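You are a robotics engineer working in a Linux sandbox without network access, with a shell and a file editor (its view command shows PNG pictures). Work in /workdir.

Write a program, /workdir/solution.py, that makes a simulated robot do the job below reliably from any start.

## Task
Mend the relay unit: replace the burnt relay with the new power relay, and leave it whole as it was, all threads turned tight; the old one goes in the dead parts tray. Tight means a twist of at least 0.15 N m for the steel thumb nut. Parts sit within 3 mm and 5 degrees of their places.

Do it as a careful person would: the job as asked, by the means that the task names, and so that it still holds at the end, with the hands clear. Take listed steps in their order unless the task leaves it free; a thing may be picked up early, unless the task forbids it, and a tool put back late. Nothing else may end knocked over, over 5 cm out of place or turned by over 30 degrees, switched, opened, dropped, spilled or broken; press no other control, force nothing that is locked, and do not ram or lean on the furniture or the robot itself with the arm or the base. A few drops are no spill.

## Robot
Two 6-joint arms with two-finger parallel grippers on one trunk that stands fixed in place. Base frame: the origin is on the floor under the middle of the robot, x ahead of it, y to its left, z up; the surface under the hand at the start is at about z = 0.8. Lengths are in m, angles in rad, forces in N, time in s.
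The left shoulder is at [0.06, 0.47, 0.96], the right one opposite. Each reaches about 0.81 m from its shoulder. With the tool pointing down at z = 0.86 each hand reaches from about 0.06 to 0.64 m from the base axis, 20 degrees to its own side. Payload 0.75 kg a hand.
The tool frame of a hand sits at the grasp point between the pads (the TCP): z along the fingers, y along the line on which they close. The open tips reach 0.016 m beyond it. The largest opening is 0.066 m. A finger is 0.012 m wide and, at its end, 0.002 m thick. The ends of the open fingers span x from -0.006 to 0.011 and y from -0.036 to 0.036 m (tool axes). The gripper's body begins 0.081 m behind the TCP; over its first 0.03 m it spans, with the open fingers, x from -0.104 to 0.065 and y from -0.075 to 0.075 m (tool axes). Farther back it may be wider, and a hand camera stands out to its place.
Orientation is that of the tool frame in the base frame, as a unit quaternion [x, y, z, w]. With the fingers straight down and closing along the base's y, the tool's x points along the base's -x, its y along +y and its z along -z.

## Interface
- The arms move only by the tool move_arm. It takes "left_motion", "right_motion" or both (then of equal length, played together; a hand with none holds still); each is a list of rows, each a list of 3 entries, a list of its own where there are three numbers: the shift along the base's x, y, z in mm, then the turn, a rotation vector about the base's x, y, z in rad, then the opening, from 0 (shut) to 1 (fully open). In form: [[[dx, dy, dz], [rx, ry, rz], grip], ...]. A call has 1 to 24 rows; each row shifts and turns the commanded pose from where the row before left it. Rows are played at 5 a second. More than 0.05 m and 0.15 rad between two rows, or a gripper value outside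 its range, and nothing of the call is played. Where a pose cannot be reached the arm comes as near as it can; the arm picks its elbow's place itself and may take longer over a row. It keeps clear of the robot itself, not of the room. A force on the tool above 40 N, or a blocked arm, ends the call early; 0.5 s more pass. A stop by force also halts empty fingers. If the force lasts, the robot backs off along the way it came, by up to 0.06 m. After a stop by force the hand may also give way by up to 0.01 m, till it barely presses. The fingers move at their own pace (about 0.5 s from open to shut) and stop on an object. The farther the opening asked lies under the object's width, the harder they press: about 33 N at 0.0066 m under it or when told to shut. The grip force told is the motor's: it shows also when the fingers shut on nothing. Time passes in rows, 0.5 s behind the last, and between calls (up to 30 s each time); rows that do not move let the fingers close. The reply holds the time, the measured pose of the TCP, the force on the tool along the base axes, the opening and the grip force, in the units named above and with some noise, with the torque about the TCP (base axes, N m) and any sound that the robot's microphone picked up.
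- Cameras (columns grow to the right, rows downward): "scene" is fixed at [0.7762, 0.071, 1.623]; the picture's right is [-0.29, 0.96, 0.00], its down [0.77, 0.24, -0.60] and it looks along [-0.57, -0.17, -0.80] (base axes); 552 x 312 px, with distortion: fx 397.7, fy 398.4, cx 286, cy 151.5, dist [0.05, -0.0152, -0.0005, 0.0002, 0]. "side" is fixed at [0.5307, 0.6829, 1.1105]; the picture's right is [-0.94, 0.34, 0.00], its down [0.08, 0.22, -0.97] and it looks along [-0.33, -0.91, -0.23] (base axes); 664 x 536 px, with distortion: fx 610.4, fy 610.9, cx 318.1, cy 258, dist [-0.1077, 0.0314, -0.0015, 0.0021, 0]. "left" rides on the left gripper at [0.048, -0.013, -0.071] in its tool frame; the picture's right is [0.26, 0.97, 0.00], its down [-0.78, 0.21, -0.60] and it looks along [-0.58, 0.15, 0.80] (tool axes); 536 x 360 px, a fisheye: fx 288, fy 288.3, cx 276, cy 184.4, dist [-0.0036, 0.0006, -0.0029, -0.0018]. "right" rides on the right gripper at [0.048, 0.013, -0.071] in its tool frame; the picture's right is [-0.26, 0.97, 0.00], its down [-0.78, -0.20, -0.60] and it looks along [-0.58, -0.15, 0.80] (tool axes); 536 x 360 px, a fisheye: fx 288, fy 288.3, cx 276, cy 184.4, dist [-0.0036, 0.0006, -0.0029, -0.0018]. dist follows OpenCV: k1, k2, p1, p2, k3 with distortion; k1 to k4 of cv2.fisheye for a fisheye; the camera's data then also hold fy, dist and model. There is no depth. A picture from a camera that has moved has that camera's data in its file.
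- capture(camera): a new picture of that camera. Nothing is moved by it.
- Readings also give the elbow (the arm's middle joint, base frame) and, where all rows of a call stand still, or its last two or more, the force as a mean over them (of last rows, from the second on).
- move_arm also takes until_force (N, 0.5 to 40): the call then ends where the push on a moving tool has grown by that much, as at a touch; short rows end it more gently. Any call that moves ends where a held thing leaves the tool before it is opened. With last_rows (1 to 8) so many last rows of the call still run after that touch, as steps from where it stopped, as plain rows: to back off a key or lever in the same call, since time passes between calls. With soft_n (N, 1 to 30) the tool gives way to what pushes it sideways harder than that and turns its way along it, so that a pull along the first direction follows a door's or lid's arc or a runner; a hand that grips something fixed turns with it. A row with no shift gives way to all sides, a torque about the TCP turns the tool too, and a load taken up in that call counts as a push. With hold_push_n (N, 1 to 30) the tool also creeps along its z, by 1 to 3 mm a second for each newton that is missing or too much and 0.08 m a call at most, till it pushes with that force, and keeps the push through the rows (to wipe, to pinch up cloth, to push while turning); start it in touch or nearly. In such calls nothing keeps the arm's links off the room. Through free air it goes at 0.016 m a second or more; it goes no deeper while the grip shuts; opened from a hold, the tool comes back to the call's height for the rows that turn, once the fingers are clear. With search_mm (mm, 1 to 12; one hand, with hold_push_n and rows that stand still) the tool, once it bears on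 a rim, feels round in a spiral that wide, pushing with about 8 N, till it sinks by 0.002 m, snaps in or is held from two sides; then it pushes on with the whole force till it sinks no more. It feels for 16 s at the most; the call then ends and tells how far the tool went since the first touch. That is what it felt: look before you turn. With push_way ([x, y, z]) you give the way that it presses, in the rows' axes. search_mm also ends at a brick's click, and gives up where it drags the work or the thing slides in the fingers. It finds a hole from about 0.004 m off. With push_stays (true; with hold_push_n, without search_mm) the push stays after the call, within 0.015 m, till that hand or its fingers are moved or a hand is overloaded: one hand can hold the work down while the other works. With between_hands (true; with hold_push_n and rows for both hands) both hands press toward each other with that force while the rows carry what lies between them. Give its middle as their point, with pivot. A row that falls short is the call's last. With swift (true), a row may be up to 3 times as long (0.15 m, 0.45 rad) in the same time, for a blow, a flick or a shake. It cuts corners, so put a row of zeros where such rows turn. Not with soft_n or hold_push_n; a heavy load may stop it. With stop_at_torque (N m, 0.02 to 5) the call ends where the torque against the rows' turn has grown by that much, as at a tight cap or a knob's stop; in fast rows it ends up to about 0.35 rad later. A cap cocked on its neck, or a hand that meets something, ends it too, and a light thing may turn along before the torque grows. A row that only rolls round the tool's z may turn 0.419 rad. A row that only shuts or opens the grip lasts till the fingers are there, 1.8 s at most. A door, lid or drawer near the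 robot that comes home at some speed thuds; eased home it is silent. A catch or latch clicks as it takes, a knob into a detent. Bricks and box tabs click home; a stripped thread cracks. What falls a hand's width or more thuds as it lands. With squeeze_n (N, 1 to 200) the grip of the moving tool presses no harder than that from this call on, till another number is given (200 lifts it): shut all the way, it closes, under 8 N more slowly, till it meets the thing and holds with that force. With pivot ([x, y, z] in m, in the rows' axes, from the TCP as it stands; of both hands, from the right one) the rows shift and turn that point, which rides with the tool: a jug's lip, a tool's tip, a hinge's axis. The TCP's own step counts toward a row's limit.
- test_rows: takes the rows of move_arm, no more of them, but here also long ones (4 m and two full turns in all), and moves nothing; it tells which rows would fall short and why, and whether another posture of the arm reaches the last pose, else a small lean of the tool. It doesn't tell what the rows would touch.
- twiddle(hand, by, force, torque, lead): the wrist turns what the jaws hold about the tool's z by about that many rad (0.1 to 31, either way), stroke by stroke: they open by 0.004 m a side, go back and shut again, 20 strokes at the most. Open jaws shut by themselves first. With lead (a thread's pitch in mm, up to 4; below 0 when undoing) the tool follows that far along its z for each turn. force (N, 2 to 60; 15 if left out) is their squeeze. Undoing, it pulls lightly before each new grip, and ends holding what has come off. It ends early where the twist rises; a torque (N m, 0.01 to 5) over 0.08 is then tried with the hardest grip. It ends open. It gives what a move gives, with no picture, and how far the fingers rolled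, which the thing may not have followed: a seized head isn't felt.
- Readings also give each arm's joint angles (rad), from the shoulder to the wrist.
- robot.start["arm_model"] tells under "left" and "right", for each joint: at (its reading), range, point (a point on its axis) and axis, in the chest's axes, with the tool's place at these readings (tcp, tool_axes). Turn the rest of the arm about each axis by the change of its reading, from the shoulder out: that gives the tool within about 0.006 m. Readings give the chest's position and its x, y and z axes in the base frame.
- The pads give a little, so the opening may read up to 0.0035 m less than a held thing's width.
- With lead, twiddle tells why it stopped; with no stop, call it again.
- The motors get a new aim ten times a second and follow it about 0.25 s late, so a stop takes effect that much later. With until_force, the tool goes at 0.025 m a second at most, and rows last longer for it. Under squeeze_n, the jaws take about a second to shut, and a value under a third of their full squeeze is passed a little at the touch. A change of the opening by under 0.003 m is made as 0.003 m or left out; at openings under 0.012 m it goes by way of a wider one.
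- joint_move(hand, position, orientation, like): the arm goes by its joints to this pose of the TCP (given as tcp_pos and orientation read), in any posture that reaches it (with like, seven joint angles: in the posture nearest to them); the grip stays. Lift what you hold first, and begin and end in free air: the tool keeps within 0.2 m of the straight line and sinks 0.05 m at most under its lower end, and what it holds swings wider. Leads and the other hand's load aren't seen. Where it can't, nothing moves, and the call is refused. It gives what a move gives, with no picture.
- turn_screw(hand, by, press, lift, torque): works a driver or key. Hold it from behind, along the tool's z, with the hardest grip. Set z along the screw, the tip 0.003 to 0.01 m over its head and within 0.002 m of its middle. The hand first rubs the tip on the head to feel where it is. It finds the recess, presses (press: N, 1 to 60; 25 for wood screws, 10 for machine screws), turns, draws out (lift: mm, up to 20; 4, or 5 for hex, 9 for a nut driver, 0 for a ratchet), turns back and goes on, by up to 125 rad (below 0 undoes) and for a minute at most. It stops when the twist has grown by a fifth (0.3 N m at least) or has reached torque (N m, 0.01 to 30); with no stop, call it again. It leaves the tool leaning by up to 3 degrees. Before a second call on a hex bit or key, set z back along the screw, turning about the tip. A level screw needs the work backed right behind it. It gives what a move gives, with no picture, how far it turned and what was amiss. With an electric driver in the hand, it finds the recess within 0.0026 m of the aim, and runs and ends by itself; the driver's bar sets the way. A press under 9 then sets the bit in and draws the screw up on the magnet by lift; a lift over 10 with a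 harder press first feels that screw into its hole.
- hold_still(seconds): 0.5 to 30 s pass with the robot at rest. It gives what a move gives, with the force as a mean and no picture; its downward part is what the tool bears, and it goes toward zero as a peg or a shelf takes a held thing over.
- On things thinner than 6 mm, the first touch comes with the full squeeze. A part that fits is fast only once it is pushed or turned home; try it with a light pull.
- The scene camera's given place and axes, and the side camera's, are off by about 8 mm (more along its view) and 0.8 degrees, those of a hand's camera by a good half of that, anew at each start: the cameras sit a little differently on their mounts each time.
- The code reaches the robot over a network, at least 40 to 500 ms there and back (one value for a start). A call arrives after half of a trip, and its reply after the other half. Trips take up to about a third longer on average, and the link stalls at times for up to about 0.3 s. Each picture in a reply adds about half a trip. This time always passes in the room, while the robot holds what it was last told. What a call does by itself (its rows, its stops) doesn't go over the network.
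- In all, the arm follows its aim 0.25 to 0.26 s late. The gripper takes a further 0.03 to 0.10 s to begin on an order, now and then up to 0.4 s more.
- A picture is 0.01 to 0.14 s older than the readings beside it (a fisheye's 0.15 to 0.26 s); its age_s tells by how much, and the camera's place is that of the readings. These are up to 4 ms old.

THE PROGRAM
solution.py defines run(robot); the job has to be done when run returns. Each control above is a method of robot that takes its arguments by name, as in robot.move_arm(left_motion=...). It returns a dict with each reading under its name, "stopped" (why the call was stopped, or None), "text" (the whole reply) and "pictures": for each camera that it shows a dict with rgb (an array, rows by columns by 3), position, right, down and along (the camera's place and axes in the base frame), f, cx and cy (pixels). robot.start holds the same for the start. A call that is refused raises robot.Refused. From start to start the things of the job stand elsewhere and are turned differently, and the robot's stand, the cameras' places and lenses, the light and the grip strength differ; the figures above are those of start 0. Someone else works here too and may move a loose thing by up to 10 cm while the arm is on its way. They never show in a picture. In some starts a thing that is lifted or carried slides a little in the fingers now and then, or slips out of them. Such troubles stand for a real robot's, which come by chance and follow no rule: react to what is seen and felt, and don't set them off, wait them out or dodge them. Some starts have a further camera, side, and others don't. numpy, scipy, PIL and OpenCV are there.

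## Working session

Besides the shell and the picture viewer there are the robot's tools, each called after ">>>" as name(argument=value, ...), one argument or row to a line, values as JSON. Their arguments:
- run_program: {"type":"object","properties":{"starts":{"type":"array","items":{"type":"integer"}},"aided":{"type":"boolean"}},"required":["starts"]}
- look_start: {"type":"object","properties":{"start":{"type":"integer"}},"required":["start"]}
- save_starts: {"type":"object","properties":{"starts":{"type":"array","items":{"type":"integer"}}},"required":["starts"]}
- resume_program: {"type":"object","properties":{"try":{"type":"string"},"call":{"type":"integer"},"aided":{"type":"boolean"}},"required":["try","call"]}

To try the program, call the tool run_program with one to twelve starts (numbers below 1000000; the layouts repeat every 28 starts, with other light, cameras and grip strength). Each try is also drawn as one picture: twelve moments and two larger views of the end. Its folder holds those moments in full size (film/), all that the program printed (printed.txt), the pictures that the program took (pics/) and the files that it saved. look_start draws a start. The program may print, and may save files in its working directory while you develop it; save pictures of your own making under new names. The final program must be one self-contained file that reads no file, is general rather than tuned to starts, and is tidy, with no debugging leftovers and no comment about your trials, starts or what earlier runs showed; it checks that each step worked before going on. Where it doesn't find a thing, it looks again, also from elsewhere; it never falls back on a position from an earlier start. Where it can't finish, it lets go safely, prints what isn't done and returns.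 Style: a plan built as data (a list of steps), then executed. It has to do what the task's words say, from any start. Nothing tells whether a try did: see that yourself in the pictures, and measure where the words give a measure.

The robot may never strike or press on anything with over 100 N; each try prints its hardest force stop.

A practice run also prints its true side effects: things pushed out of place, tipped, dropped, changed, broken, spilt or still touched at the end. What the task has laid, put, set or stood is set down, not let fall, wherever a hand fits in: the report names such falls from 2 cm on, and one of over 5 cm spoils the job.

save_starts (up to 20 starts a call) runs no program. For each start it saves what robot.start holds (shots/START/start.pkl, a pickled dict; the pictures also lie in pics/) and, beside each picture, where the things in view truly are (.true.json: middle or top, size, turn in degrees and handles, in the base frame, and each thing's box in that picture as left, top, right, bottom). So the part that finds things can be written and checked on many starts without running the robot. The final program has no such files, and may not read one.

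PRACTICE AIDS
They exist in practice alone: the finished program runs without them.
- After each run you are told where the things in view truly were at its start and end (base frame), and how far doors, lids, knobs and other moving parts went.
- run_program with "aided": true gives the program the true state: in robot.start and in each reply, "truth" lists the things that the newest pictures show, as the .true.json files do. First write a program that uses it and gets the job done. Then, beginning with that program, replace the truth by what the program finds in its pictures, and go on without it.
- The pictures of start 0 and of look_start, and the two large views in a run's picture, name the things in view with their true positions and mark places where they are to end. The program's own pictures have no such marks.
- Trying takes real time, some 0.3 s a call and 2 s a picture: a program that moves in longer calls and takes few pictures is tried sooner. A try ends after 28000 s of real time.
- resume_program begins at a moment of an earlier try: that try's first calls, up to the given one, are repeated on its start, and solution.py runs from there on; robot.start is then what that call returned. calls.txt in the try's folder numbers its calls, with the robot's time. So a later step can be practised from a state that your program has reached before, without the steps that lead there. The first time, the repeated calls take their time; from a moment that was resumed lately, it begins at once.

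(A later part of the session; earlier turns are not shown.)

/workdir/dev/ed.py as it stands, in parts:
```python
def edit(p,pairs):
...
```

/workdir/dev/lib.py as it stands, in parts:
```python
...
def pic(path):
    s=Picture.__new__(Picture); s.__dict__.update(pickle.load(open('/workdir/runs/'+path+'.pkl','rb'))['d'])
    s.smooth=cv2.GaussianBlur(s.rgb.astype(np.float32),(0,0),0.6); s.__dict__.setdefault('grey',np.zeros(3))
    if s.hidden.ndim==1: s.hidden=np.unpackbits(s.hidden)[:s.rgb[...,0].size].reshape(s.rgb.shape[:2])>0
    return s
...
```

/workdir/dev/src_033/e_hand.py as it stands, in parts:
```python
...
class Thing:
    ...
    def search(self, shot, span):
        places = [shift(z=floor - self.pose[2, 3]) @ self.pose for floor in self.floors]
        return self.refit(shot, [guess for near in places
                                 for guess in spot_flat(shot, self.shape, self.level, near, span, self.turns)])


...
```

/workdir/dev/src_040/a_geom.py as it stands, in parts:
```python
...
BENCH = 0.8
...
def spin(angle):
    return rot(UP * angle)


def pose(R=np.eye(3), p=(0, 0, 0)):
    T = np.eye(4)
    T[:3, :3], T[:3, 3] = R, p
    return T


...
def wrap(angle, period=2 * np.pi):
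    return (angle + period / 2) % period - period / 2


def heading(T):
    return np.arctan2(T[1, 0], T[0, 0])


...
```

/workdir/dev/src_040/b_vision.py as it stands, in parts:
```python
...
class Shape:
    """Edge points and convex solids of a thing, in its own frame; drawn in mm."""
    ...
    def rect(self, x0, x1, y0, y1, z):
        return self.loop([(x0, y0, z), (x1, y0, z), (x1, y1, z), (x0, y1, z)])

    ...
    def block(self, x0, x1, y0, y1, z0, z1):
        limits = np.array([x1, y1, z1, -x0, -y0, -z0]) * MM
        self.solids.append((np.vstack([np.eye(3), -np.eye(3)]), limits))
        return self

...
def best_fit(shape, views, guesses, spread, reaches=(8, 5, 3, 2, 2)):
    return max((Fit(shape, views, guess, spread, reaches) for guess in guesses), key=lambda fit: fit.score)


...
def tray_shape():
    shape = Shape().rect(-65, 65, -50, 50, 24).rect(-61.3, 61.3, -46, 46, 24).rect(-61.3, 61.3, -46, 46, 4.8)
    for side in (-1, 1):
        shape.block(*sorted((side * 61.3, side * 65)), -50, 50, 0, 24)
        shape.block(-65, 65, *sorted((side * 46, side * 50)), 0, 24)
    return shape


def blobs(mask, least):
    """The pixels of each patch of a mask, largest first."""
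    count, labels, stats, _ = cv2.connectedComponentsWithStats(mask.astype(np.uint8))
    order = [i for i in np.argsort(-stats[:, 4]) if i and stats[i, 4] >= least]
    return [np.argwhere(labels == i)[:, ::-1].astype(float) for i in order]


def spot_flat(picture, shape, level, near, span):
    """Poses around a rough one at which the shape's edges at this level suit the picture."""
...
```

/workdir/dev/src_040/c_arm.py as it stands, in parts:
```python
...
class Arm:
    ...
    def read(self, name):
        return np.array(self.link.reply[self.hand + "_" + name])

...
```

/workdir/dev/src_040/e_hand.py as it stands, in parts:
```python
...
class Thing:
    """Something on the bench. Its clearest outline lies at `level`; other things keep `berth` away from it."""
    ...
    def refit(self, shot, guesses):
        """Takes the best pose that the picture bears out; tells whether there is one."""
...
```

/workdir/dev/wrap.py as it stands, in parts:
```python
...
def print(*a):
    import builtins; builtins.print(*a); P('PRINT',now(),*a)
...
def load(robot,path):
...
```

```bash
cd /workdir; ls runs/040_start25 | grep -v "^p[0-9]\|^c[0-9]"; sed -n 1,10p runs/040_start25/log.txt | cut -c1-200;  sed -n 110,252p runs/040_start25/log.txt | cut -c1-220
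```

```text
calls.txt
film
film.png
log.txt
pics
printed.txt
solution.py
STEP 0 find the unit and calibrate the hands #0 t0
  cal right [-0.2  -0.17 -0.23  5.66 -1.04  0.11] [455.2 -39.3 800.0] -59.1 T[463 -56 849 y-61.0 t0] #21 t34
  cal left [-0.11  0.07  0.05 -0.81  0.62  2.71] [464.8 -51.4 800.0] -60.3 T[463 -56 849 y-61.0 t0] #40 t68
STEP 1 map the bench #42 t75
   see p019 dead parts tray OK 0.91/298 d [33.6 51.6 8.1 -12.3 23.2 -632.4] at [518.8 232.3 808.1] -95.3 T[540 215 812 y-97.0 t0]
   match [24, 23, 27] 1.09
  relay p027 new relay False [525.0 -275.0 825.5] axis [ 0.8  -0.6   0.03] head 52 merit 1.09 T[526 -293 822 y52.0 t90] #93 t149
STEP 2 stand the new relay up #93 t149
  place new relay right [425.0 -565.0]
  best grip z [-0.12 -0.16 -0.98] y [ 0.6   0.78 -0.2 ] crowd 0 roll 1.1
   creep l [-0.0 -0.0 -20.0] False went [0.9 0.0 -13.1] F [1.6 0.  5.5] #526 t755
  release left burnt relay [500.1 246.4 818.1] z [890.6 -454.7 10.5] #528 t758
STEP 10 plug in the new relay #532 t762
   see p060 new relay OK 0.93/236 d [-0.4 0.0 0.7 7.9 0.2 7.4] at [425.7 -421.9 803.4] 178.0 T[422 -437 822 y177.0 t0]
   see p061 new relay OK 0.99/251 d [0.2 -0.3 -0.4 2.5 -3.1 3.0] at [425.9 -422.2 803.0] 178.2 T[422 -437 822 y177.0 t0]
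   creep r [0.8 -0.2 -24.1] True went [0.2 -0.3 -25.3] F [ 1.6 -0.2  3.4] #547 t780
  grasp right new relay w 0.0228 f 33.3 hold [-0.5 0.3 45.4] moved [-0.0 0.1 -0.5] #548 t782
   creep r [0.0 0.0 20.0] True went [0.4 0.8 19.8] F [-0.4  0.8 -5.9] #551 t785
   look p062 new relay dhold [-0.2 -0.5 0.5 16.6 5.1 8.6] hold [-0.6 -0.3 45.9] fit 0.93/143 T[423 -436 843 y177.0 t2]
   look p063 new relay dhold [-0.2 -0.1 0.1 2.5 -1.1 0.2] hold [-0.8 -0.4 46.0] fit 0.95/147 T[437 -68 925 y-61.0 t0]
   see p063 relay unit OK 0.94/219 d [-2.5 -2.6 0.3 -1.1 -1.6 2.1] at [452.3 -42.6 799.9] -59.2 T[460 -59 849 y-61.0 t0]
   look p064 new relay dhold [0.0 0.2 0.0 -3.6 0.3 -0.5] hold [-0.8 -0.2 46.0] fit 0.96/149 T[434 -74 896 y-61.0 t1]
   see p064 relay unit OK 0.94/234 d [-0.2 -0.1 -0.1 0.0 3.1 -1.6] at [452.1 -42.6 799.8] -59.3 T[460 -59 849 y-61.0 t0]
   look p065 new relay dhold [-0.1 0.1 0.2 -2.2 0.7 -3.0] hold [-0.9 -0.2 46.2] fit 0.92/145 T[434 -71 868 y-61.0 t0]
   see p065 relay unit OK 0.91/222 d [0.2 0.0 -0.0 0.8 0.4 -0.9] at [452.3 -42.6 799.8] -59.4 T[460 -59 849 y-61.0 t0]
   look p066 new relay dhold [0.0 0.0 -0.0 -0.5 -0.2 0.7] hold [-0.9 -0.1 46.2] fit 0.95/148 T[435 -71 868 y-61.0 t1]
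   see p066 relay unit OK 0.88/210 d [0.0 0.1 0.2 0.5 -0.3 -0.3] at [452.3 -42.5 800.0] -59.4 T[460 -59 849 y-61.0 t0]
  lined [0.0 -0.4 -0.4 8.3 -10.1 -8.3] #581 t816
   creep r [-0.0 -0.0 -16.0] False went [0.4 -0.8 -5.5] F [7.8 6.9 7.3] #588 t823
   !! #589 t840 ['the right tool went since the first touch: [-0.0016, -0.0015, -0.0031]']
   feel_in went [-1.6 -1.9 -2.8] #589 t840
  seated [0.6 -1.2 4.1 27.0 -27.8 0.3] #589 t840
   !! #594 t844 ['heard: snap']
   creep r [-0.0 -0.0 -5.1] False went [0.5 -0.3 -4.2] F [ 2.4  0.  25.8] #605 t855
  release right new relay [429.5 -57.3 831.8] z [-36.4 -31.5 998.8] #608 t858
   see p067 relay unit OK 0.79/390 d [0.0 0.0 0.1 2.8 -1.2 0.4] at [452.4 -42.5 800.1] -59.4 T[460 -59 849 y-61.0 t0]
  proud new relay 1.7 0.82/172 T[434 -73 855 y-61.0 t4]
STEP 11 put the cover on #613 t865
   see p068 relay unit OK 0.83/234 d [0.3 -0.5 0.4 -6.1 -1.2 3.2] at [452.6 -43.0 800.4] -59.2 T[460 -59 849 y-61.0 t0]
   see p069 relay unit OK 0.84/269 d [0.1 0.0 -0.2 -0.2 0.4 0.5] at [452.7 -43.0 800.2] -59.1 T[460 -59 849 y-61.0 t0]
   see p070 cover OK 1.00/186 d [0.9 0.3 0.3 9.4 -6.2 -16.3] at [442.5 -752.5 780.2] -90.6 T[428 -767 840 y-92.0 t0]
   see p071 cover OK 0.90/169 d [-0.4 -0.0 -0.4 -0.0 -0.0 -0.5] at [442.1 -752.5 779.8] -90.6 T[428 -767 840 y-92.0 t0]
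   creep r [-0.2 12.1 -22.2] True went [-0.4 12.5 -22.8] F [ 10.6 -10.1  -1.3] #634 t891
  grasp right cover w 0.0125 f 33.4 hold [46.3 -2.0 95.3] moved [0.1 0.2 0.3] #635 t892
   creep r [0.0 0.0 20.0] True went [0.0 -1.0 21.3] F [-3.2  2.1 -6.2] #638 t896
   look p072 cover dhold [0.7 0.9 -0.5 -0.4 3.2 4.7] hold [47.0 -1.1 94.8] fit 0.89/119 T[427 -767 862 y-92.0 t1]
   look p073 cover dhold [0.2 0.4 -0.0 -3.6 0.7 3.1] hold [47.1 -0.6 94.8] fit 0.87/116 T[460 -59 951 y-61.0 t1]
   creep r [0.3 -0.1 -23.1] True went [0.2 -0.2 -23.1] F [13.8 10.4 -1. ] #653 t915
   look p074 cover dhold [-0.0 0.1 -0.0 -0.1 -0.5 1.9] hold [47.1 -0.6 94.8] fit 0.87/116 T[460 -58 925 y-62.0 t0]
   creep r [0.2 -0.1 -20.1] True went [-0.4 -0.2 -20.8] F [13.8 11.2 -0.5] #658 t919
   look p075 cover dhold [0.0 0.1 -0.0 -0.3 0.3 0.5] hold [47.1 -0.5 94.8] fit 0.89/119 T[459 -58 904 y-62.0 t0]
   creep r [0.1 -0.1 -18.3] True went [-0.5 -0.5 -20.8] F [ 9.6  7.6 -0.2] #666 t927
   look p076 cover dhold [-0.0 0.1 0.0 0.1 -0.0 1.2] hold [47.1 -0.4 94.8] fit 0.88/118 T[459 -58 883 y-63.0 t0]
   creep r [-0.0 -0.0 -22.0] False went [0.6 0.2 -15.5] F [12.3  6.7  5.6] #689 t948
  seated [0.9 -0.4 0.1 3.4 -12.1 -7.7] #689 t948
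  release right cover [453.6 -43.4 800.3] z [-16.0 2.8 999.9] #691 t951
STEP 12 put the right nut on #691 t951
   see p077 thumb nut OK 0.92/81 d [-0.4 0.7 -1.4 -0.3 -0.6 0.0] at [559.7 -425.3 799.9] 5.0 T[555 -443 807 y-53.0 t0]
   see p078 thumb nut OK 0.91/80 d [0.3 -0.4 0.5 1.3 -1.9 -0.0] at [560.1 -425.7 800.4] 5.1 T[555 -443 807 y-53.0 t0]
   creep r [0.6 0.6 -24.4] True went [0.3 0.6 -24.9] F [1.7 0.7 3.1] #705 t968
  grasp right thumb nut w 0.0223 f 33.0 hold [-0.1 -0.0 19.3] moved [0.0 -0.0 -0.2] #706 t969
   creep r [0.0 0.0 20.0] True went [-0.5 0.1 19.8] F [11.3  0.3 -2.5] #710 t974
   look p079 thumb nut dhold [-0.3 -0.1 -0.5 -1.3 -64.0 -0.1] hold [-0.4 -0.2 18.8] fit 0.81/48 T[554 -443 827 y-53.0 t1]
   look p080 thumb nut dhold [0.3 0.1 0.2 -2.5 60.0 -0.1] hold [-0.1 -0.1 19.0] fit 0.86/51 T[505 -114 935 y-18.0 t2]
   see p080 relay unit OK 0.80/97 d [-0.5 0.4 0.4 4.6 4.0 5.6] at [452.2 -42.6 800.6] -58.8 T[460 -59 849 y-61.0 t0]
   look p081 thumb nut dhold [-0.1 -0.2 0.5 3.1 4.1 -0.0] hold [-0.3 -0.3 19.5] fit 0.92/55 T[503 -114 912 y-18.0 t0]
   see p081 relay unit OK 0.83/93 d [-0.3 -0.3 -0.0 -4.3 2.3 -7.8] at [451.9 -42.9 800.6] -59.3 T[460 -59 849 y-61.0 t0]
  lined [-0.5 0.2 0.7 10.1 -5.7 0.9] #723 t988
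   creep r [-0.0 -0.0 -14.0] True went [1.1 -1.4 -13.5] F [ 7.   3.3 -1.9] #734 t998
  seated [1.6 -1.1 -2.9 -1.3 -5.5 -10.7] #734 t998
  release right thumb nut [499.8 -97.5 888.9] z [-5.5 1.3 1000.0] #736 t1001
STEP 13 tighten the right nut #736 t1001
   see p082 relay unit OK 0.84/168 d [0.1 0.2 -0.2 7.0 1.0 1.8] at [452.0 -42.7 800.4] -59.2 T[459 -59 849 y-61.0 t0]
   see p083 relay unit OK 0.74/133 d [-0.4 -0.3 0.3 -0.6 0.3 -4.4] at [451.6 -43.0 800.7] -59.4 T[459 -59 849 y-61.0 t0]
   axis changed by [-8.3 4.6 -0.7] sag [21.2 20.2 -0.6] tool z [-16.4 12.2 -999.8]
   creep r [0.7 0.1 -16.1] True went [0.3 -0.3 -17.0] F [8.8 8.2 1.5] #754 t1018
   stroke 5.1 5.50 False turned 5.49 err [0.2 -1.1 -3.0] #758 t1026
   stroke 4.3 5.50 False turned 5.47 err [3.1 0.6 0.5] #765 t1039
   stroke 3.4 5.50 False turned 5.48 err [0.8 -1.6 -0.9] #771 t1050
   stroke 2.5 5.50 False turned 5.49 err [0.1 -0.8 1.6] #781 t1066
   stroke 1.6 5.50 False turned 5.48 err [-0.3 -0.1 0.1] #788 t1078
   stroke 0.8 5.50 False turned 5.47 err [1.9 0.9 0.8] #795 t1091
   !! #799 t1103 ['stopped in row 14 (right hand): the torque grew by the amount asked; the commanded pose is now the measured one']
   stroke 0.0 5.50 True turned 5.38 err [-1.6 -2.2 1.3] #800 t1104
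   !! #811 t1116 ['right hand out of reach, approached as far as the arm can: row 1 (row 1: the arm is stretched; short by 0.004 m and 0.0 rad)']
   stroke 0.0 0.50 False turned 0.51 err [-0.6 0.4 2.7] #815 t1124
   !! #818 t1127 ['right hand out of reach, approached as far as the arm can: row 1 (row 1: the arm is stretched; short by 0.007 m and 0.0 rad)']
   !! #824 t1133 ['right hand out of reach, approached as far as the arm can: row 1 (row 1: the arm is stretched; short by 0.015 m and 0.0 rad)']
   !! #829 t1140 ['stopped in row 8 (right hand): the torque grew by the amount asked; the commanded pose is now the measured one']
   stroke 0.0 0.50 True turned 0.27 err [5.4 3.1 7.0] #830 t1142
   !! #838 t1150 ['stopped in row 3 (right hand): the torque grew by the amount asked; the commanded pose is now the measured one']
   stroke 0.0 0.50 True turned 0.08 err [-0.3 -1.5 0.9] #839 t1150
   stroke 0.0 0.45 False turned 0.45 err [0.1 -0.5 -1.3] #846 t1159
   stroke 0.0 0.45 False turned 0.44 err [-0.3 -0.6 -0.2] #854 t1169
   see p084 relay unit OK 0.83/168 d [-1.6 -2.5 0.0 -4.5 1.5 -30.9] at [450.0 -45.5 800.8] -61.2 T[458 -62 849 y-63.0 t0]
  proud thumb nut -1.3 0.80/70 T[500 -119 892 y-50.0 t0]
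STEP 14 put the left nut on #859 t1174
   see p085 thumb nut OK 0.94/84 d [-1.1 0.7 -1.4 -1.3 0.7 0.0] at [364.0 161.2 796.6] -45.4 T[377 148 807 y-11.0 t0]
   see p086 thumb nut OK 0.83/74 d [-0.1 0.2 1.5 0.2 1.3 0.0] at [363.9 161.4 798.1] -45.5 T[377 148 807 y-11.0 t0]
   creep l [2.3 -1.7 -24.5] True went [2.2 -2.0 -24.5] F [ 0.9 -1.1  2.5] #872 t1193
  grasp left thumb nut w 0.0223 f 32.0 hold [1.0 0.2 19.4] moved [-0.1 0.2 -0.5] #873 t1194
   creep l [0.0 0.0 20.0] True went [0.1 0.2 20.1] F [ 1.1  0.3 -4.8] #876 t1197
   look p087 thumb nut dhold [-1.6 0.1 0.5 -1.6 -70.0 0.2] hold [-0.6 0.3 19.9] fit 0.87/52 T[377 148 828 y-10.0 t2]
   look p088 thumb nut dhold [-0.5 0.1 0.8 1.2 -11.4 -0.0] hold [-1.0 0.5 20.7] fit 0.77/46 T[436 7 932 y-16.0 t1]
   see p088 relay unit OK 0.98/192 d [0.0 0.0 -0.6 0.5 0.1 -2.9] at [450.1 -45.5 800.2] -61.3 T[458 -62 849 y-63.0 t0]
   !! #885 t1207 ['left hand out of reach, approached as far as the arm can: row 2 (row 2: the arm is stretched; short by 0.005 m and 0.0 rad)']
   !! #887 t1208 ['left hand out of reach, approached as far as the arm can: row 1 (row 1: the arm is stretched; short by 0.004 m and 0.0 rad)']
   !! #889 t1210 ['left hand out of reach, approached as far as the arm can: row 1 (row 1: the arm is stretched; short by 0.004 m and 0.0 rad)']
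   !! #891 t1212 ['left hand out of reach, approached as far as the arm can: row 1 (row 1: the arm is stretched; short by 0.004 m and 0.0 rad)']
   !! #893 t1214 ['left hand out of reach, approached as far as the arm can: row 1 (row 1: the arm is stretched; short by 0.004 m and 0.0 rad)']
   look p089 thumb nut dhold [0.2 -0.1 -0.3 -0.2 1.3 0.0] hold [-0.9 0.4 20.4] fit 0.80/48 T[434 10 913 y-16.0 t4]
   see p089 relay unit OK 0.97/196 d [0.6 -0.4 -0.1 0.9 -1.6 0.3] at [450.6 -45.9 800.2] -61.3 T[458 -62 849 y-63.0 t0]
   !! #897 t1217 ['left hand out of reach, approached as far as the arm can: row 1 (row 1: the arm is stretched; short by 0.005 m and 0.0 rad)']
   !! #900 t1220 ['left hand out of reach, approached as far as the arm can: row 1 (row 1: the arm is stretched; short by 0.004 m and 0.0 rad)']
   !! #904 t1223 ['left hand out of reach, approached as far as the arm can: row 1 (row 1: the arm is stretched; short by 0.003 m and 0.0 rad)']
   !! #906 t1225 ['left hand out of reach, approached as far as the arm can: row 1 (row 1: the arm is stretched; short by 0.003 m and 0.0 rad)']
   look p090 thumb nut dhold [0.0 0.0 -0.0 -0.9 2.1 0.0] hold [-0.9 0.4 20.4] fit 0.78/47 T[435 10 912 y-16.0 t4]
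   see p090 relay unit OK 0.97/194 d [0.3 -0.0 0.0 -0.7 0.4 0.5] at [450.9 -46.0 800.2] -61.3 T[458 -62 849 y-63.0 t0]
   !! #911 t1229 ['left hand out of reach, approached as far as the arm can: row 1 (row 1: the arm is stretched; short by 0.003 m and 0.0 rad)']
   !! #914 t1232 ['left hand out of reach, approached as far as the arm can: row 1 (row 1: the arm is stretched; short by 0.003 m and 0.0 rad)']
   look p091 thumb nut dhold [-0.1 0.0 0.2 -1.8 -2.5 0.1] hold [-1.0 0.4 20.6] fit 0.80/48 T[435 9 911 y-16.0 t3]
   see p091 relay unit OK 0.99/201 d [-0.2 0.3 0.1 0.2 0.8 -0.3] at [450.7 -45.7 800.3] -61.3 T[458 -62 849 y-63.0 t0]
  lined [0.3 0.1 1.0 14.4 12.8 5.3] #920 t1237
   creep l [-0.0 -0.0 -14.0] False went [0.3 -0.6 -6.0] F [ 7.6 -9.7  5.8] #926 t1243
   !! #927 t1246 ['the left tool went since the first touch: [0.0013, -0.0011, -0.0071]', 'stopped in row 3 (left hand): it sank and bears again, or is held from two sides; the commanded pose is now the measured one']
   feel_in went [1.1 -0.7 -7.1] #927 t1246
  seated [1.5 -1.6 -3.2 -28.7 -26.4 -5.4] #927 t1246
  release left thumb nut [429.6 20.2 888.0] z [-26.3 28.8 999.2] #929 t1248
STEP 15 tighten the left nut #929 t1248
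   see p092 relay unit OK 0.91/263 d [-0.8 0.2 0.2 -2.5 2.2 -1.7] at [449.8 -45.5 800.5] -61.4 T[458 -62 849 y-63.0 t0]
   see p093 relay unit OK 0.87/262 d [-0.2 -0.1 -0.3 -2.4 3.9 -0.8] at [449.7 -45.5 800.2] -61.5 T[458 -62 849 y-63.0 t0]
   !! #939 t1257 ['left hand out of reach, approached as far as the arm can: row 7 (row 7: the arm is stretched; short by 0.003 m and 0.192 rad)']
   axis changed by [0.8 27.9 -2.0] sag [6.2 -21.1 1.4] tool z [51.7 -18.6 -998.5]
   creep l [-0.2 -0.7 -15.7] True went [-0.8 0.0 -19.5] F [ 11.8 -14.8   0.9] #947 t1266
   stroke 5.1 5.50 False turned 5.50 err [-0.1 -0.6 0.5] #954 t1276
   stroke 4.3 5.50 False turned 5.48 err [0.5 -1.3 0.1] #966 t1294
   stroke 3.4 5.50 False turned 5.50 err [1.4 -1.1 2.0] #971 t1305
   stroke 2.5 5.50 False turned 5.49 err [1.0 0.6 3.4] #978 t1317
   stroke 1.6 5.50 False turned 5.48 err [-0.2 -0.4 2.7] #987 t1332
   stroke 0.8 5.50 False turned 5.49 err [-0.4 -0.0 1.5] #993 t1345
   !! #1000 t1357 ['stopped in row 14 (left hand): the torque grew by the amount asked; the commanded pose is now the measured one']
   stroke 0.0 5.50 True turned 4.59 err [-0.0 -1.0 2.6] #1001 t1358
   !! #1009 t1369 ['stopped in row 6 (left hand): the torque grew by the amount asked; the commanded pose is now the measured one']
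   stroke 0.0 0.50 True turned 0.24 err [-0.2 -0.8 -3.2] #1010 t1370
   !! #1019 t1381 ['stopped in row 7 (left hand): the torque grew by the amount asked; the commanded pose is now the measured one']
   stroke 0.0 0.50 True turned 0.30 err [-1.4 1.0 2.3] #1020 t1382
   stroke 0.0 0.45 False turned 0.45 err [-0.6 1.3 -0.9] #1027 t1391
   stroke 0.0 0.45 False turned 0.44 err [0.7 -0.4 -1.9] #1036 t1402
   see p094 relay unit OK 0.91/264 d [-0.0 0.1 0.1 0.1 -0.1 -1.9] at [449.7 -45.4 800.2] -61.6 T[458 -61 849 y-63.0 t0]
  proud thumb nut -1.0 0.89/79 T[437 7 892 y-44.0 t0]
STEP 16 take the hands away #1040 t1406
PRINT #1041 t1411 Done #1041 t1411
```

```bash
cd /workdir; sed -n 797,842p runs/040_start25/calls.txt | cut -c1-260; grep -l "out of reach" runs/0[34]*/log.txt | while read f; do echo $f $(grep -c "out of reach" $f); done
```

```text
797 1094.9 s move_arm
798 1096.1 s move_arm
799 1102.8 s move_arm
800 1104.0 s move_arm
801 1106.1 s move_arm
802 1107.0 s move_arm
803 1108.0 s move_arm
804 1109.0 s move_arm
805 1109.9 s move_arm
806 1110.9 s move_arm
807 1111.9 s move_arm
808 1112.9 s move_arm
809 1113.8 s move_arm
810 1114.8 s move_arm
811 1115.5 s move_arm
812 1116.5 s move_arm
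813 1117.7 s move_arm
814 1123.0 s move_arm
815 1124.4 s move_arm
816 1125.6 s move_arm
817 1126.4 s move_arm
818 1127.2 s move_arm
819 1128.2 s move_arm
820 1129.2 s move_arm
821 1130.1 s move_arm
822 1131.1 s move_arm
823 1132.1 s move_arm
824 1132.8 s move_arm
825 1133.8 s move_arm
826 1134.8 s move_arm
827 1135.8 s move_arm
828 1136.9 s move_arm
829 1140.5 s move_arm
830 1141.7 s move_arm
831 1142.5 s move_arm
832 1143.2 s move_arm
833 1144.2 s move_arm
834 1145.2 s move_arm
835 1146.1 s move_arm
836 1147.1 s move_arm
837 1148.3 s move_arm
838 1149.6 s move_arm
839 1150.5 s move_arm
840 1151.3 s move_arm
841 1152.2 s move_arm
842 1153.2 s move_arm
runs/032_start10/log.txt 99
runs/040_start25/log.txt 15
```

View /workdir/runs/040_start25/film.png

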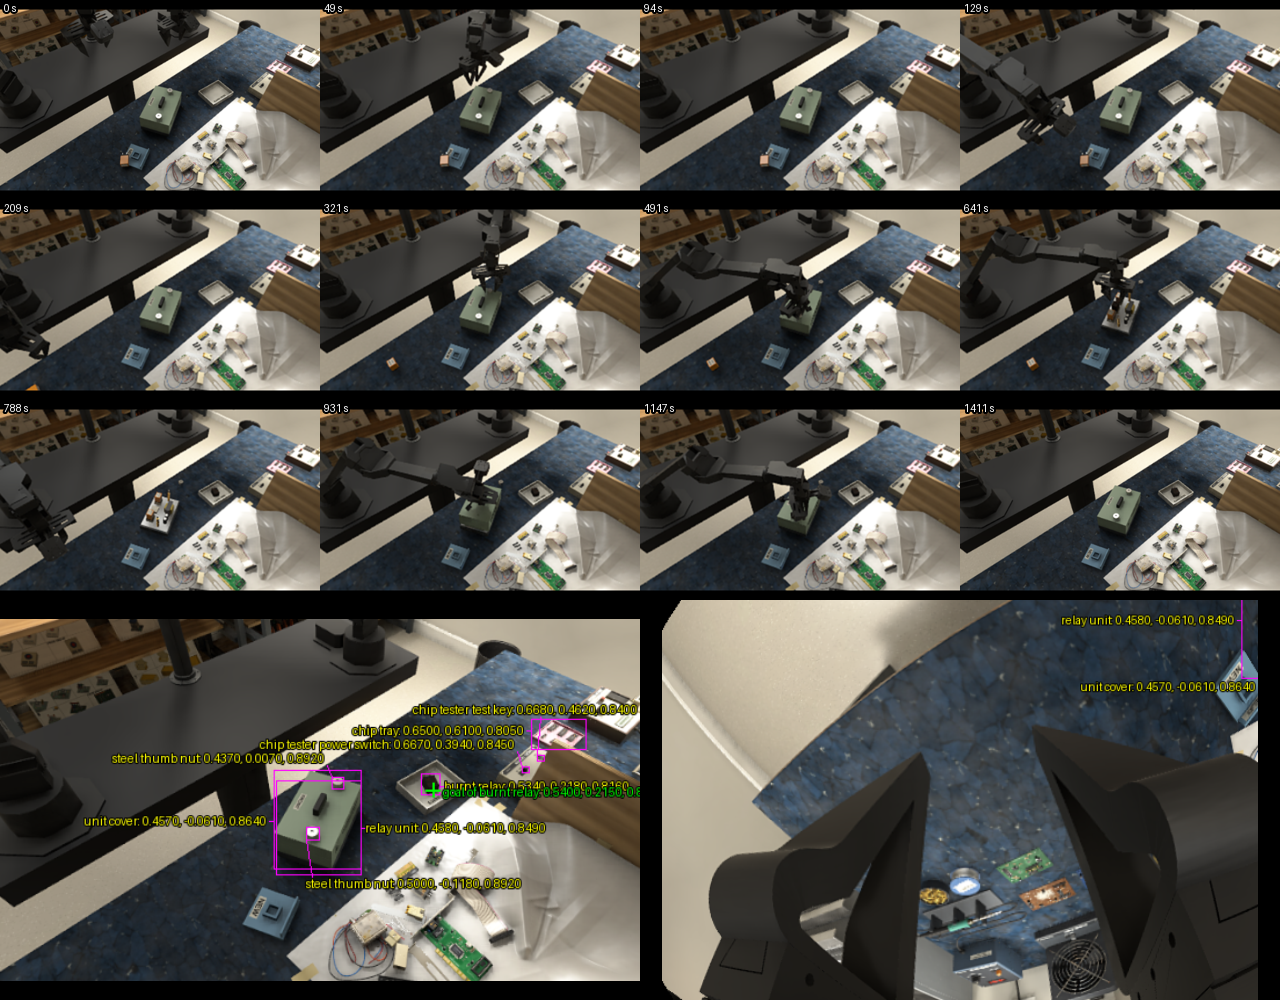

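```bash
cd /workdir; ls -t dev/*.py | head -5; ls /tmp/*.py 2>/dev/null | head; grep -c . runs/040_start7/log.txt; sed -n 1,50p runs/040_start7/log.txt | cut -c1-220; cat shots/7/pics/*scene*.true.json | head -c 2500
```

```text
dev/lint.py
dev/wrap.py
dev/t_place.py
dev/t_brown.py
dev/t_relay.py
/tmp/a.py
/tmp/b2_old.py
/tmp/e1.py
/tmp/s.py
/tmp/v1.py
/tmp/v2.py
/tmp/v3.py
284
STEP 0 find the unit and calibrate the hands #0 t0
  cal right [ 0.08 -0.09 -0.04 -0.85  0.21 -0.46] [350.5 -63.1 800.0] -48.4 T[349 -61 849 y-48.0 t0] #21 t38
  cal left [-0.18 -0.12 -0.04  4.04  1.69  3.22] [334.8 -71.2 800.0] -49.6 T[349 -61 849 y-48.0 t0] #40 t76
STEP 1 map the bench #42 t84
   see p019 dead parts tray OK 0.81/314 d [30.1 26.2 8.7 -14.2 21.5 -796.1] at [410.7 183.1 808.7] -94.0 T[414 180 812 y-94.0 t0]
   match [20, 21, 23] 1.05
  relay p024 new relay False [381.3 -201.6 822.9] axis [-0.9   0.11 -0.42] head 79 merit 1.05 T[380 -200 822 y-100.0 t117] #82 t151
STEP 2 stand the new relay up #82 t151
  place new relay right [400.0 -520.0]
  best grip z [-0.55  0.11 -0.83] y [0.19 0.98 0.01] crowd 0 roll 0.6
   creep r [-22.1 4.4 -33.4] True went [-22.2 4.8 -32.7] F [ 4.2  1.9 -0.7] #92 t168
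  grasp right new relay w 0.0271 f 28.9 hold [-10.9 1.6 -11.2] moved [-1.2 0.2 0.3] #93 t170
   creep r [0.0 0.0 30.0] True went [0.7 0.5 30.8] F [-0.6  0.  -5.1] #97 t175
   !! #98 t177 ['stopped in row 4 (right hand): the held thing left the tool; the commanded pose is now the measured one']
PRINT #101 t183 Could not stand the new relay up: the new relay slipped out of the right hand.
   match [26, 25, 28] 1.09
  relay p029 new relay False [369.0 -191.7 814.5] axis [-0.99 -0.11 -0.05] head -84 merit 1.09 T[367 -190 812 y-83.0 t90] #116 t208
  place new relay right [400.0 -520.0]
  best grip z [ 0.54  0.27 -0.8 ] y [-0.11  0.96  0.25] crowd 4 roll 2.5
   creep r [21.6 10.2 -31.8] True went [22.1 9.5 -32.1] F [-5.  -2.9  4.3] #127 t226
PRINT #130 t230 Could not stand the new relay up: the right fingers missed the new relay.
   match [31, 30, 33] 1.08
  relay p034 new relay False [369.7 -190.4 814.7] axis [-0.99 -0.14 -0.05] head -82 merit 1.08 T[368 -189 812 y-84.0 t90] #146 t257
  place new relay right [400.0 -520.0]
  best grip z [ 0.52  0.33 -0.79] y [-0.13  0.94  0.31] crowd 2 roll 2.8
   go off r 0.0008 [0.0 0.3 -0.7 21.1 -14.5 -9.4] #149 t265
   creep r [21.0 13.4 -32.2] True went [20.1 12.4 -33.3] F [-9.3 -8.5  7.3] #155 t273
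PRINT #158 t278 Could not stand the new relay up: the right fingers missed the new relay.
   match [36, 35, 38] 1.10
  relay p039 new relay False [371.9 -187.1 814.0] axis [-0.99 -0.13 -0.05] head 97 merit 1.10 T[370 -186 812 y-82.0 t90] #174 t305
  place new relay right [400.0 -520.0]
  best grip z [ 0.53  0.3  -0.79] y [-0.12  0.95  0.28] crowd 7 roll 2.6
   go off r 0.0008 [-0.5 -0.0 -0.5 12.6 -14.2 -8.9] #179 t315
   creep r [20.7 12.1 -32.2] False went [16.4 9.2 -33.3] F [-23.4 -19.7  19.7] #185 t323
  grasp right new relay w 0.0271 f 28.4 hold [-19.9 -1.0 30.7] moved [5.5 4.3 5.1] #187 t326
   creep r [0.0 0.0 30.0] True went [0.7 -1.2 29.6] F [ 0.6 -0.3 -4. ] #191 t332
   look p040 new relay dhold [0.0 0.0 0.0 0.0 0.0 0.0] hold [-20.0 0.0 30.7] fit 0.41/64 T[398 -522 839 y178.0 t89]
   creep r [-0.0 -0.0 -16.6] True went [-0.2 -0.4 -17.2] F [ 4.5  2.2 -1.7] #200 t347
   creep r [-0.0 -0.0 -20.0] False went [0.8 -0.4 -10.2] F [-6.7 -0.6  7.2] #207 t355
  release right new relay [398.3 -544.2 809.4] z [-2.5 999.9 -13.7] #209 t359
   match [41, 42, 44] 1.14
  relay p045 new relay False [399.1 -525.5 812.8] axis [ 0.01  1.   -0.01] head 179 merit 1.14 T[399 -523 812 y178.0 t90] #225 t386
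  place new relay right [400.0 -520.0]
  tip up
   creep r [-0.3 -23.1 -32.9] True went [0.6 -22.5 -32.7] F [1.3 1.3 2.5] #238 t410
  grasp right new relay w 0.0271 f 29.0 hold [28.3 1.0 28.2] moved [-0.4 -0.3 -0.3] #239 t411
   creep r [0.0 0.0 30.0] True went [0.5 -0.1 29.9] F [-0.7 -0.8 -5.5] #243 t417
   look p046 new relay dhold [-0.6 0.8 0.2 -6.2 -1.7 29.2] hold [27.5 0.8 28.8] fit 0.82/116 T[399 -378 843 y-180.0 t4]
   creep r [-0.0 -0.0 -14.1] True went [0.1 0.2 -13.5] F [-5.7  1.4  2.4] #251 t429
   creep r [-0.0 -0.0 -20.0] False went [0.3 0.2 -6.9] F [ 2.1 -3.7  7.1] #256 t435
{"time_s": 0.0, "things": [{"name": "relay unit", "centre": [0.349, -0.061, 0.849], "size": [0.18, 0.12, 0.098], "yaw": -48.0, "tilt": 0, "foot_top_z": [0.8, 0.898], "box": [199, 174, 295, 279]}, {"name": "unit cover", "centre": [0.349, -0.061, 0.864], "size": [0.18, 0.12, 0.081], "yaw": -48.0, "tilt": 0, "foot_top_z": [0.824, 0.905], "box": [194, 164, 295, 273]}, {"name": "power relay", "centre": [0.38, -0.2, 0.822], "size": [0.028, 0.024, 0.045], "yaw": -100.0, "tilt": 117, "foot_top_z": [0.8, 0.844], "box": [175, 251, 193, 276]}, {"name": "steel thumb nut", "centre": [0.311, -0.001, 0.892], "size": [0.024, 0.024, 0.015], "yaw": -48.0, "tilt": 0, "foot_top_z": [0.885, 0.9], "box": [262, 170, 275, 183]}, {"name": "steel thumb nut", "centre": [0.405, -0.106, 0.892], "size": [0.024, 0.024, 0.015], "yaw": -48.0, "tilt": 0, "foot_top_z": [0.885, 0.9], "box": [228, 224, 242, 239]}, {"name": "dead parts tray", "top": [0.414, 0.18, 0.804], "size": [0.12, 0.09], "yaw": -94.0}, {"name": "dead parts tray", "centre": [0.414, 0.18, 0.812], "size": [0.13, 0.1, 0.024], "yaw": -94.0, "tilt": 0, "foot_top_z": [0.8, 0.824], "box": [331, 180, 414, 242]}, {"name": "relay holder", "centre": [0.411, -0.247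, 0.814], "size": [0.08, 0.08, 0.028], "yaw": -108.0, "tilt": 0, "foot_top_z": [0.8, 0.828], "box": [135, 271, 189, 314]}, {"name": "cell contact slider", "centre": [0.55, -0.409, 0.839], "handles": [[0.55, -0.409, 0.848]], "moves": "slides", "axis": [1.0, 0.0, 0.0], "now": 0.0, "shut_open": [0.0, 0.007]}, {"name": "jumper board", "centre": [0.567, 0.067, 0.811], "size": [0.039, 0.027, 0.019], "yaw": -73.0, "tilt": 0, "foot_top_z": [0.802, 0.821], "box": [354, 282, 380, 309]}, {"name": "edge connector adapter", "centre": [0.55, 0.002, 0.804], "size": [0.048, 0.025, 0.006], "yaw": -95.0, "tilt": 0, "foot_top_z": [0.802, 0.807], "box": [313, 293, 344, 314]}, {"name": "tin signal modulator", "centre": [0.578, -0.143, 0.813], "size": [0.054, 0.051, 0.022], "yaw": -98.0, "tilt": 0, "foot_top_z": [0.802, 0.824]}, {"name": "red wire", "centre": [0.581, -0.167, 0.803], "corners": [[0.621, -0.147, 0.805], [0.556, -0.141, 0.802], [0.553, -0.174, 0.802], [0.605, -0.203, 0.802]], "top_z": 0.806}, {"name": "blue wire", "centre": [0.59, -0.181, 0.804], "corners": [[0.615, -0.138, 0.803], [0.559, -0.142, 0.809], [0.562, -0.21, 0.807], [0.609, -0.23, 0.803]], "top_z": 0.809}, {"name": "orange wire", "centre": [0.589, -0.166, 0.805], "corners": [[0.635, -0.164, 0.806], [0.602, -0.133, 0.807]
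```

```bash
cd /workdir; cat dev/ed.py; cat > /tmp/e1.py <<'EOF'
exec(open('dev/ed.py').read())
edit('src/b_vision.py',[
("""    shape = Shape().rect(-65, 65, -50, 50, 24).rect(-61.3, 61.3, -46, 46, 24).rect(-61.3, 61.3, -46, 46, 4.8)
""","""    shape = Shape().rect(-65, 65, -50, 50, 24).rect(-65, 65, -50, 50, 0)
    shape.rect(-61.3, 61.3, -46, 46, 24).rect(-61.3, 61.3, -46, 46, 4.8).block(-65, 65, -50, 50, 0, 4.8)
"""),
("""def blobs(mask, least):""","""def holder_shape():
    \"\"\"The new relay's holder: a plate with a label, a pocket and a wall.\"\"\"
    shape = Shape().rect(-40, 40, -40, 40, 8).block(-40, 40, -40, 40, 0, 8).rect(-22, 22, -36, -21, 8.1)
    shape.rect(-13.5, 13.5, -13.5, 13.5, 20).rect(-8.5, 8.5, -9.4, 9.4, 20).block(-13.5, 13.5, -13.5, 13.5, 8, 20)
    return shape.rect(-40, 40, 36, 40, 28).block(-40, 40, 36, 40, 8, 28)


def blobs(mask, least):"""),
])
EOF
python3 /tmp/e1.py
cat > dev/t_flat.py <<'EOF'
exec(open('dev/lib.py').read())
import json,re,time
def truth(start,name):
    f=glob.glob('/workdir/shots/%d/pics/*.true.json'%start)
    for g in f:
        for t in json.load(open(g))['things']:
            if t['name']==name and 'centre' in t: return t
for d in sorted(glob.glob('runs/03[1-9]_*')+glob.glob('runs/040_*')):
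    r=d[5:]; start=int(r.split('start')[1]); log=open(d+'/log.txt').read() if os.path.exists(d+'/log.txt') else ''
    m=re.search(r'see p(\d+) dead parts tray \w+ .* at \[([^\]]*)\]',log); c=re.search(r'cal right \[[^\]]*\] \[([^\]]*)\] \S+ T\[(\S+) (\S+)',log)
    if not c: continue
    off=np.array(c.group(1).split(),float)[:2]-np.array(c.groups()[1:],float)
    if m:
        s=pic('%s/p%s'%(r,m.group(1))); t=truth(start,'dead parts tray')
        th=Thing('tray',tray_shape(),0.024,0.1); th.pose=pose(np.eye(3),np.r_[np.array(t['centre'][:2])+[0.04,-0.05],BENCH])
        ok=th.refit(s,spot_flat(s,th.shape,th.level,th.pose,0.22))
        print(r,'tray',ok,(th.pose[:3,3]*1000-np.r_[np.array(t['centre'][:2])*1000+off,800]).round(),round(np.degrees(wrap(heading(th.pose)-np.radians(t['yaw']),np.pi)),1))
    m=re.search(r'match \[(\d+), (\d+), (\d+)\]',log); t=truth(start,'relay holder')
    if m and t:
        out=[]
        for k in range(20,23):
            try: s=pic('%s/p%03d'%(r,k))
            except Exception: continue
            th=Thing('holder',holder_shape(),0.008,0.06); th.pose=pose(np.eye(3),np.r_[np.array(t['centre'][:2])+[-0.04,0.04],BENCH])
            t0=time.time(); g=spot_flat(s,th.shape,th.level,th.pose,0.08); g=[T@pose(spin(q*np.pi/2)) for T in g[:3] for q in range(4)]
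            f=best_fit(th.shape,[(s,s.pose)],g,[0.006,0.006,0.003,0.007,0.007,0.05],(8,5,3,2,2))
            out.append('%.2f/%d %s %.0f'%(f.score,f.count,(f.pose[:3,3]*1000-np.r_[np.array(t['centre'][:2])*1000+off,800]).round(),np.degrees(wrap(heading(f.pose)-np.radians(t['yaw'])))))
        print('      holder',' | '.join(out))
EOF
python3 dev/t_flat.py
```

```text
def edit(p,pairs):
    p='/workdir/'+p; s=open(p).read()
    for a,b in pairs:
        if isinstance(a,tuple):
            assert s.count(a[0])==1,(p,a[0],s.count(a[0]))
            i=s.index(a[0]); j=s.index(a[1],i) if a[1] else len(s); s=s[:i]+b+s[j:]
        else:
            assert s.count(a)==1,(p,a,s.count(a)); s=s.replace(a,b)
    open(p,'w').write(s)
031_start0 tray True [0. 1. 1.] 0.2
031_start10 tray True [-2.  1.  1.] 0.6
031_start15 tray True [-3.  1.  2.] 0.5
032_start0 tray True [0. 1. 1.] 0.2
      holder 0.67/135 [-1.  1. -5.] -0 | 0.72/164 [-3.  2. -2.] -0 | 0.71/163 [-3.  2. -3.] -0
032_start10 tray True [-2.  1.  1.] 0.6
      holder 0.85/173 [1. 1. 4.] -0 | 0.89/178 [2. 1. 4.] -0 | 0.75/171 [ 1.  2. -1.] -0
032_start17 tray True [-1. -2.  2.] 0.1
      holder 0.67/133 [-2. -0.  2.] 0 | 0.73/167 [-0.  2. -0.] 0 | 0.73/167 [-0.  2. -0.] 0
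032_start4 tray True [ 3. -0.  2.] -0.7
      holder 0.66/151 [-6. -1.  1.] -1 | 0.59/136 [-4.  0.  5.] -1 | 0.63/145 [-1.  1. -2.] 179
033_start0 tray True [-1.  1.  1.] 0.4
      holder 0.72/143 [-3. -0.  2.] -0 | 0.68/156 [-4.  3. -2.] -0 | 0.71/163 [-4.  2. -2.] -0
033_start10 tray True [-6.  4.  7.] 0.5
      holder 0.82/186 [1. 2. 4.] 0 | 0.86/161 [1. 1. 3.] -0 | 0.74/169 [ 1.  2. -1.] -0
033_start17 tray True [-2. -2.  2.] 0.1
      holder 0.28/27 [ 21. 110.   4.] -60 | 0.85/187 [ 0. -0.  3.] -0 | 0.68/156 [-1.  2. -1.] 1
033_start4 tray True [ 3.  3. 11.] -0.4
      holder 0.66/152 [-0. -1. -4.] -1 | 0.65/148 [-4.  0. -2.] -1 | 0.70/162 [-5.  0. -2.] -1
040_start11 tray True [-2. -1.  1.] 0.6
      holder 0.73/168 [ 1.  1. -1.] 1 | 0.69/158 [-0.  2. -2.] 0 | 0.75/152 [ 2. -5.  8.] 0
040_start25 tray True [-9.  2.  1.] 2.1
      holder 0.37/39 [-106.   57.   -2.] -52 | 0.00/0 [-112.  -57.    0.] -27 | 0.00/0 [-112.  -57.    0.] -27
040_start3 tray True [ 3. -0.  2.] -1.0
      holder 0.69/157 [-4. -0.  2.] -1 | 0.74/170 [-2.  1. -1.] -1 | 0.68/168 [-3. -0.  2.] -1
040_start7 tray True [-1.  2.  2.] 0.3
      holder 0.82/143 [-1.  0.  3.] -0 | 0.69/147 [-1. -2.  7.] -0 | 0.73/173 [-1.  1.  1.] 0
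```

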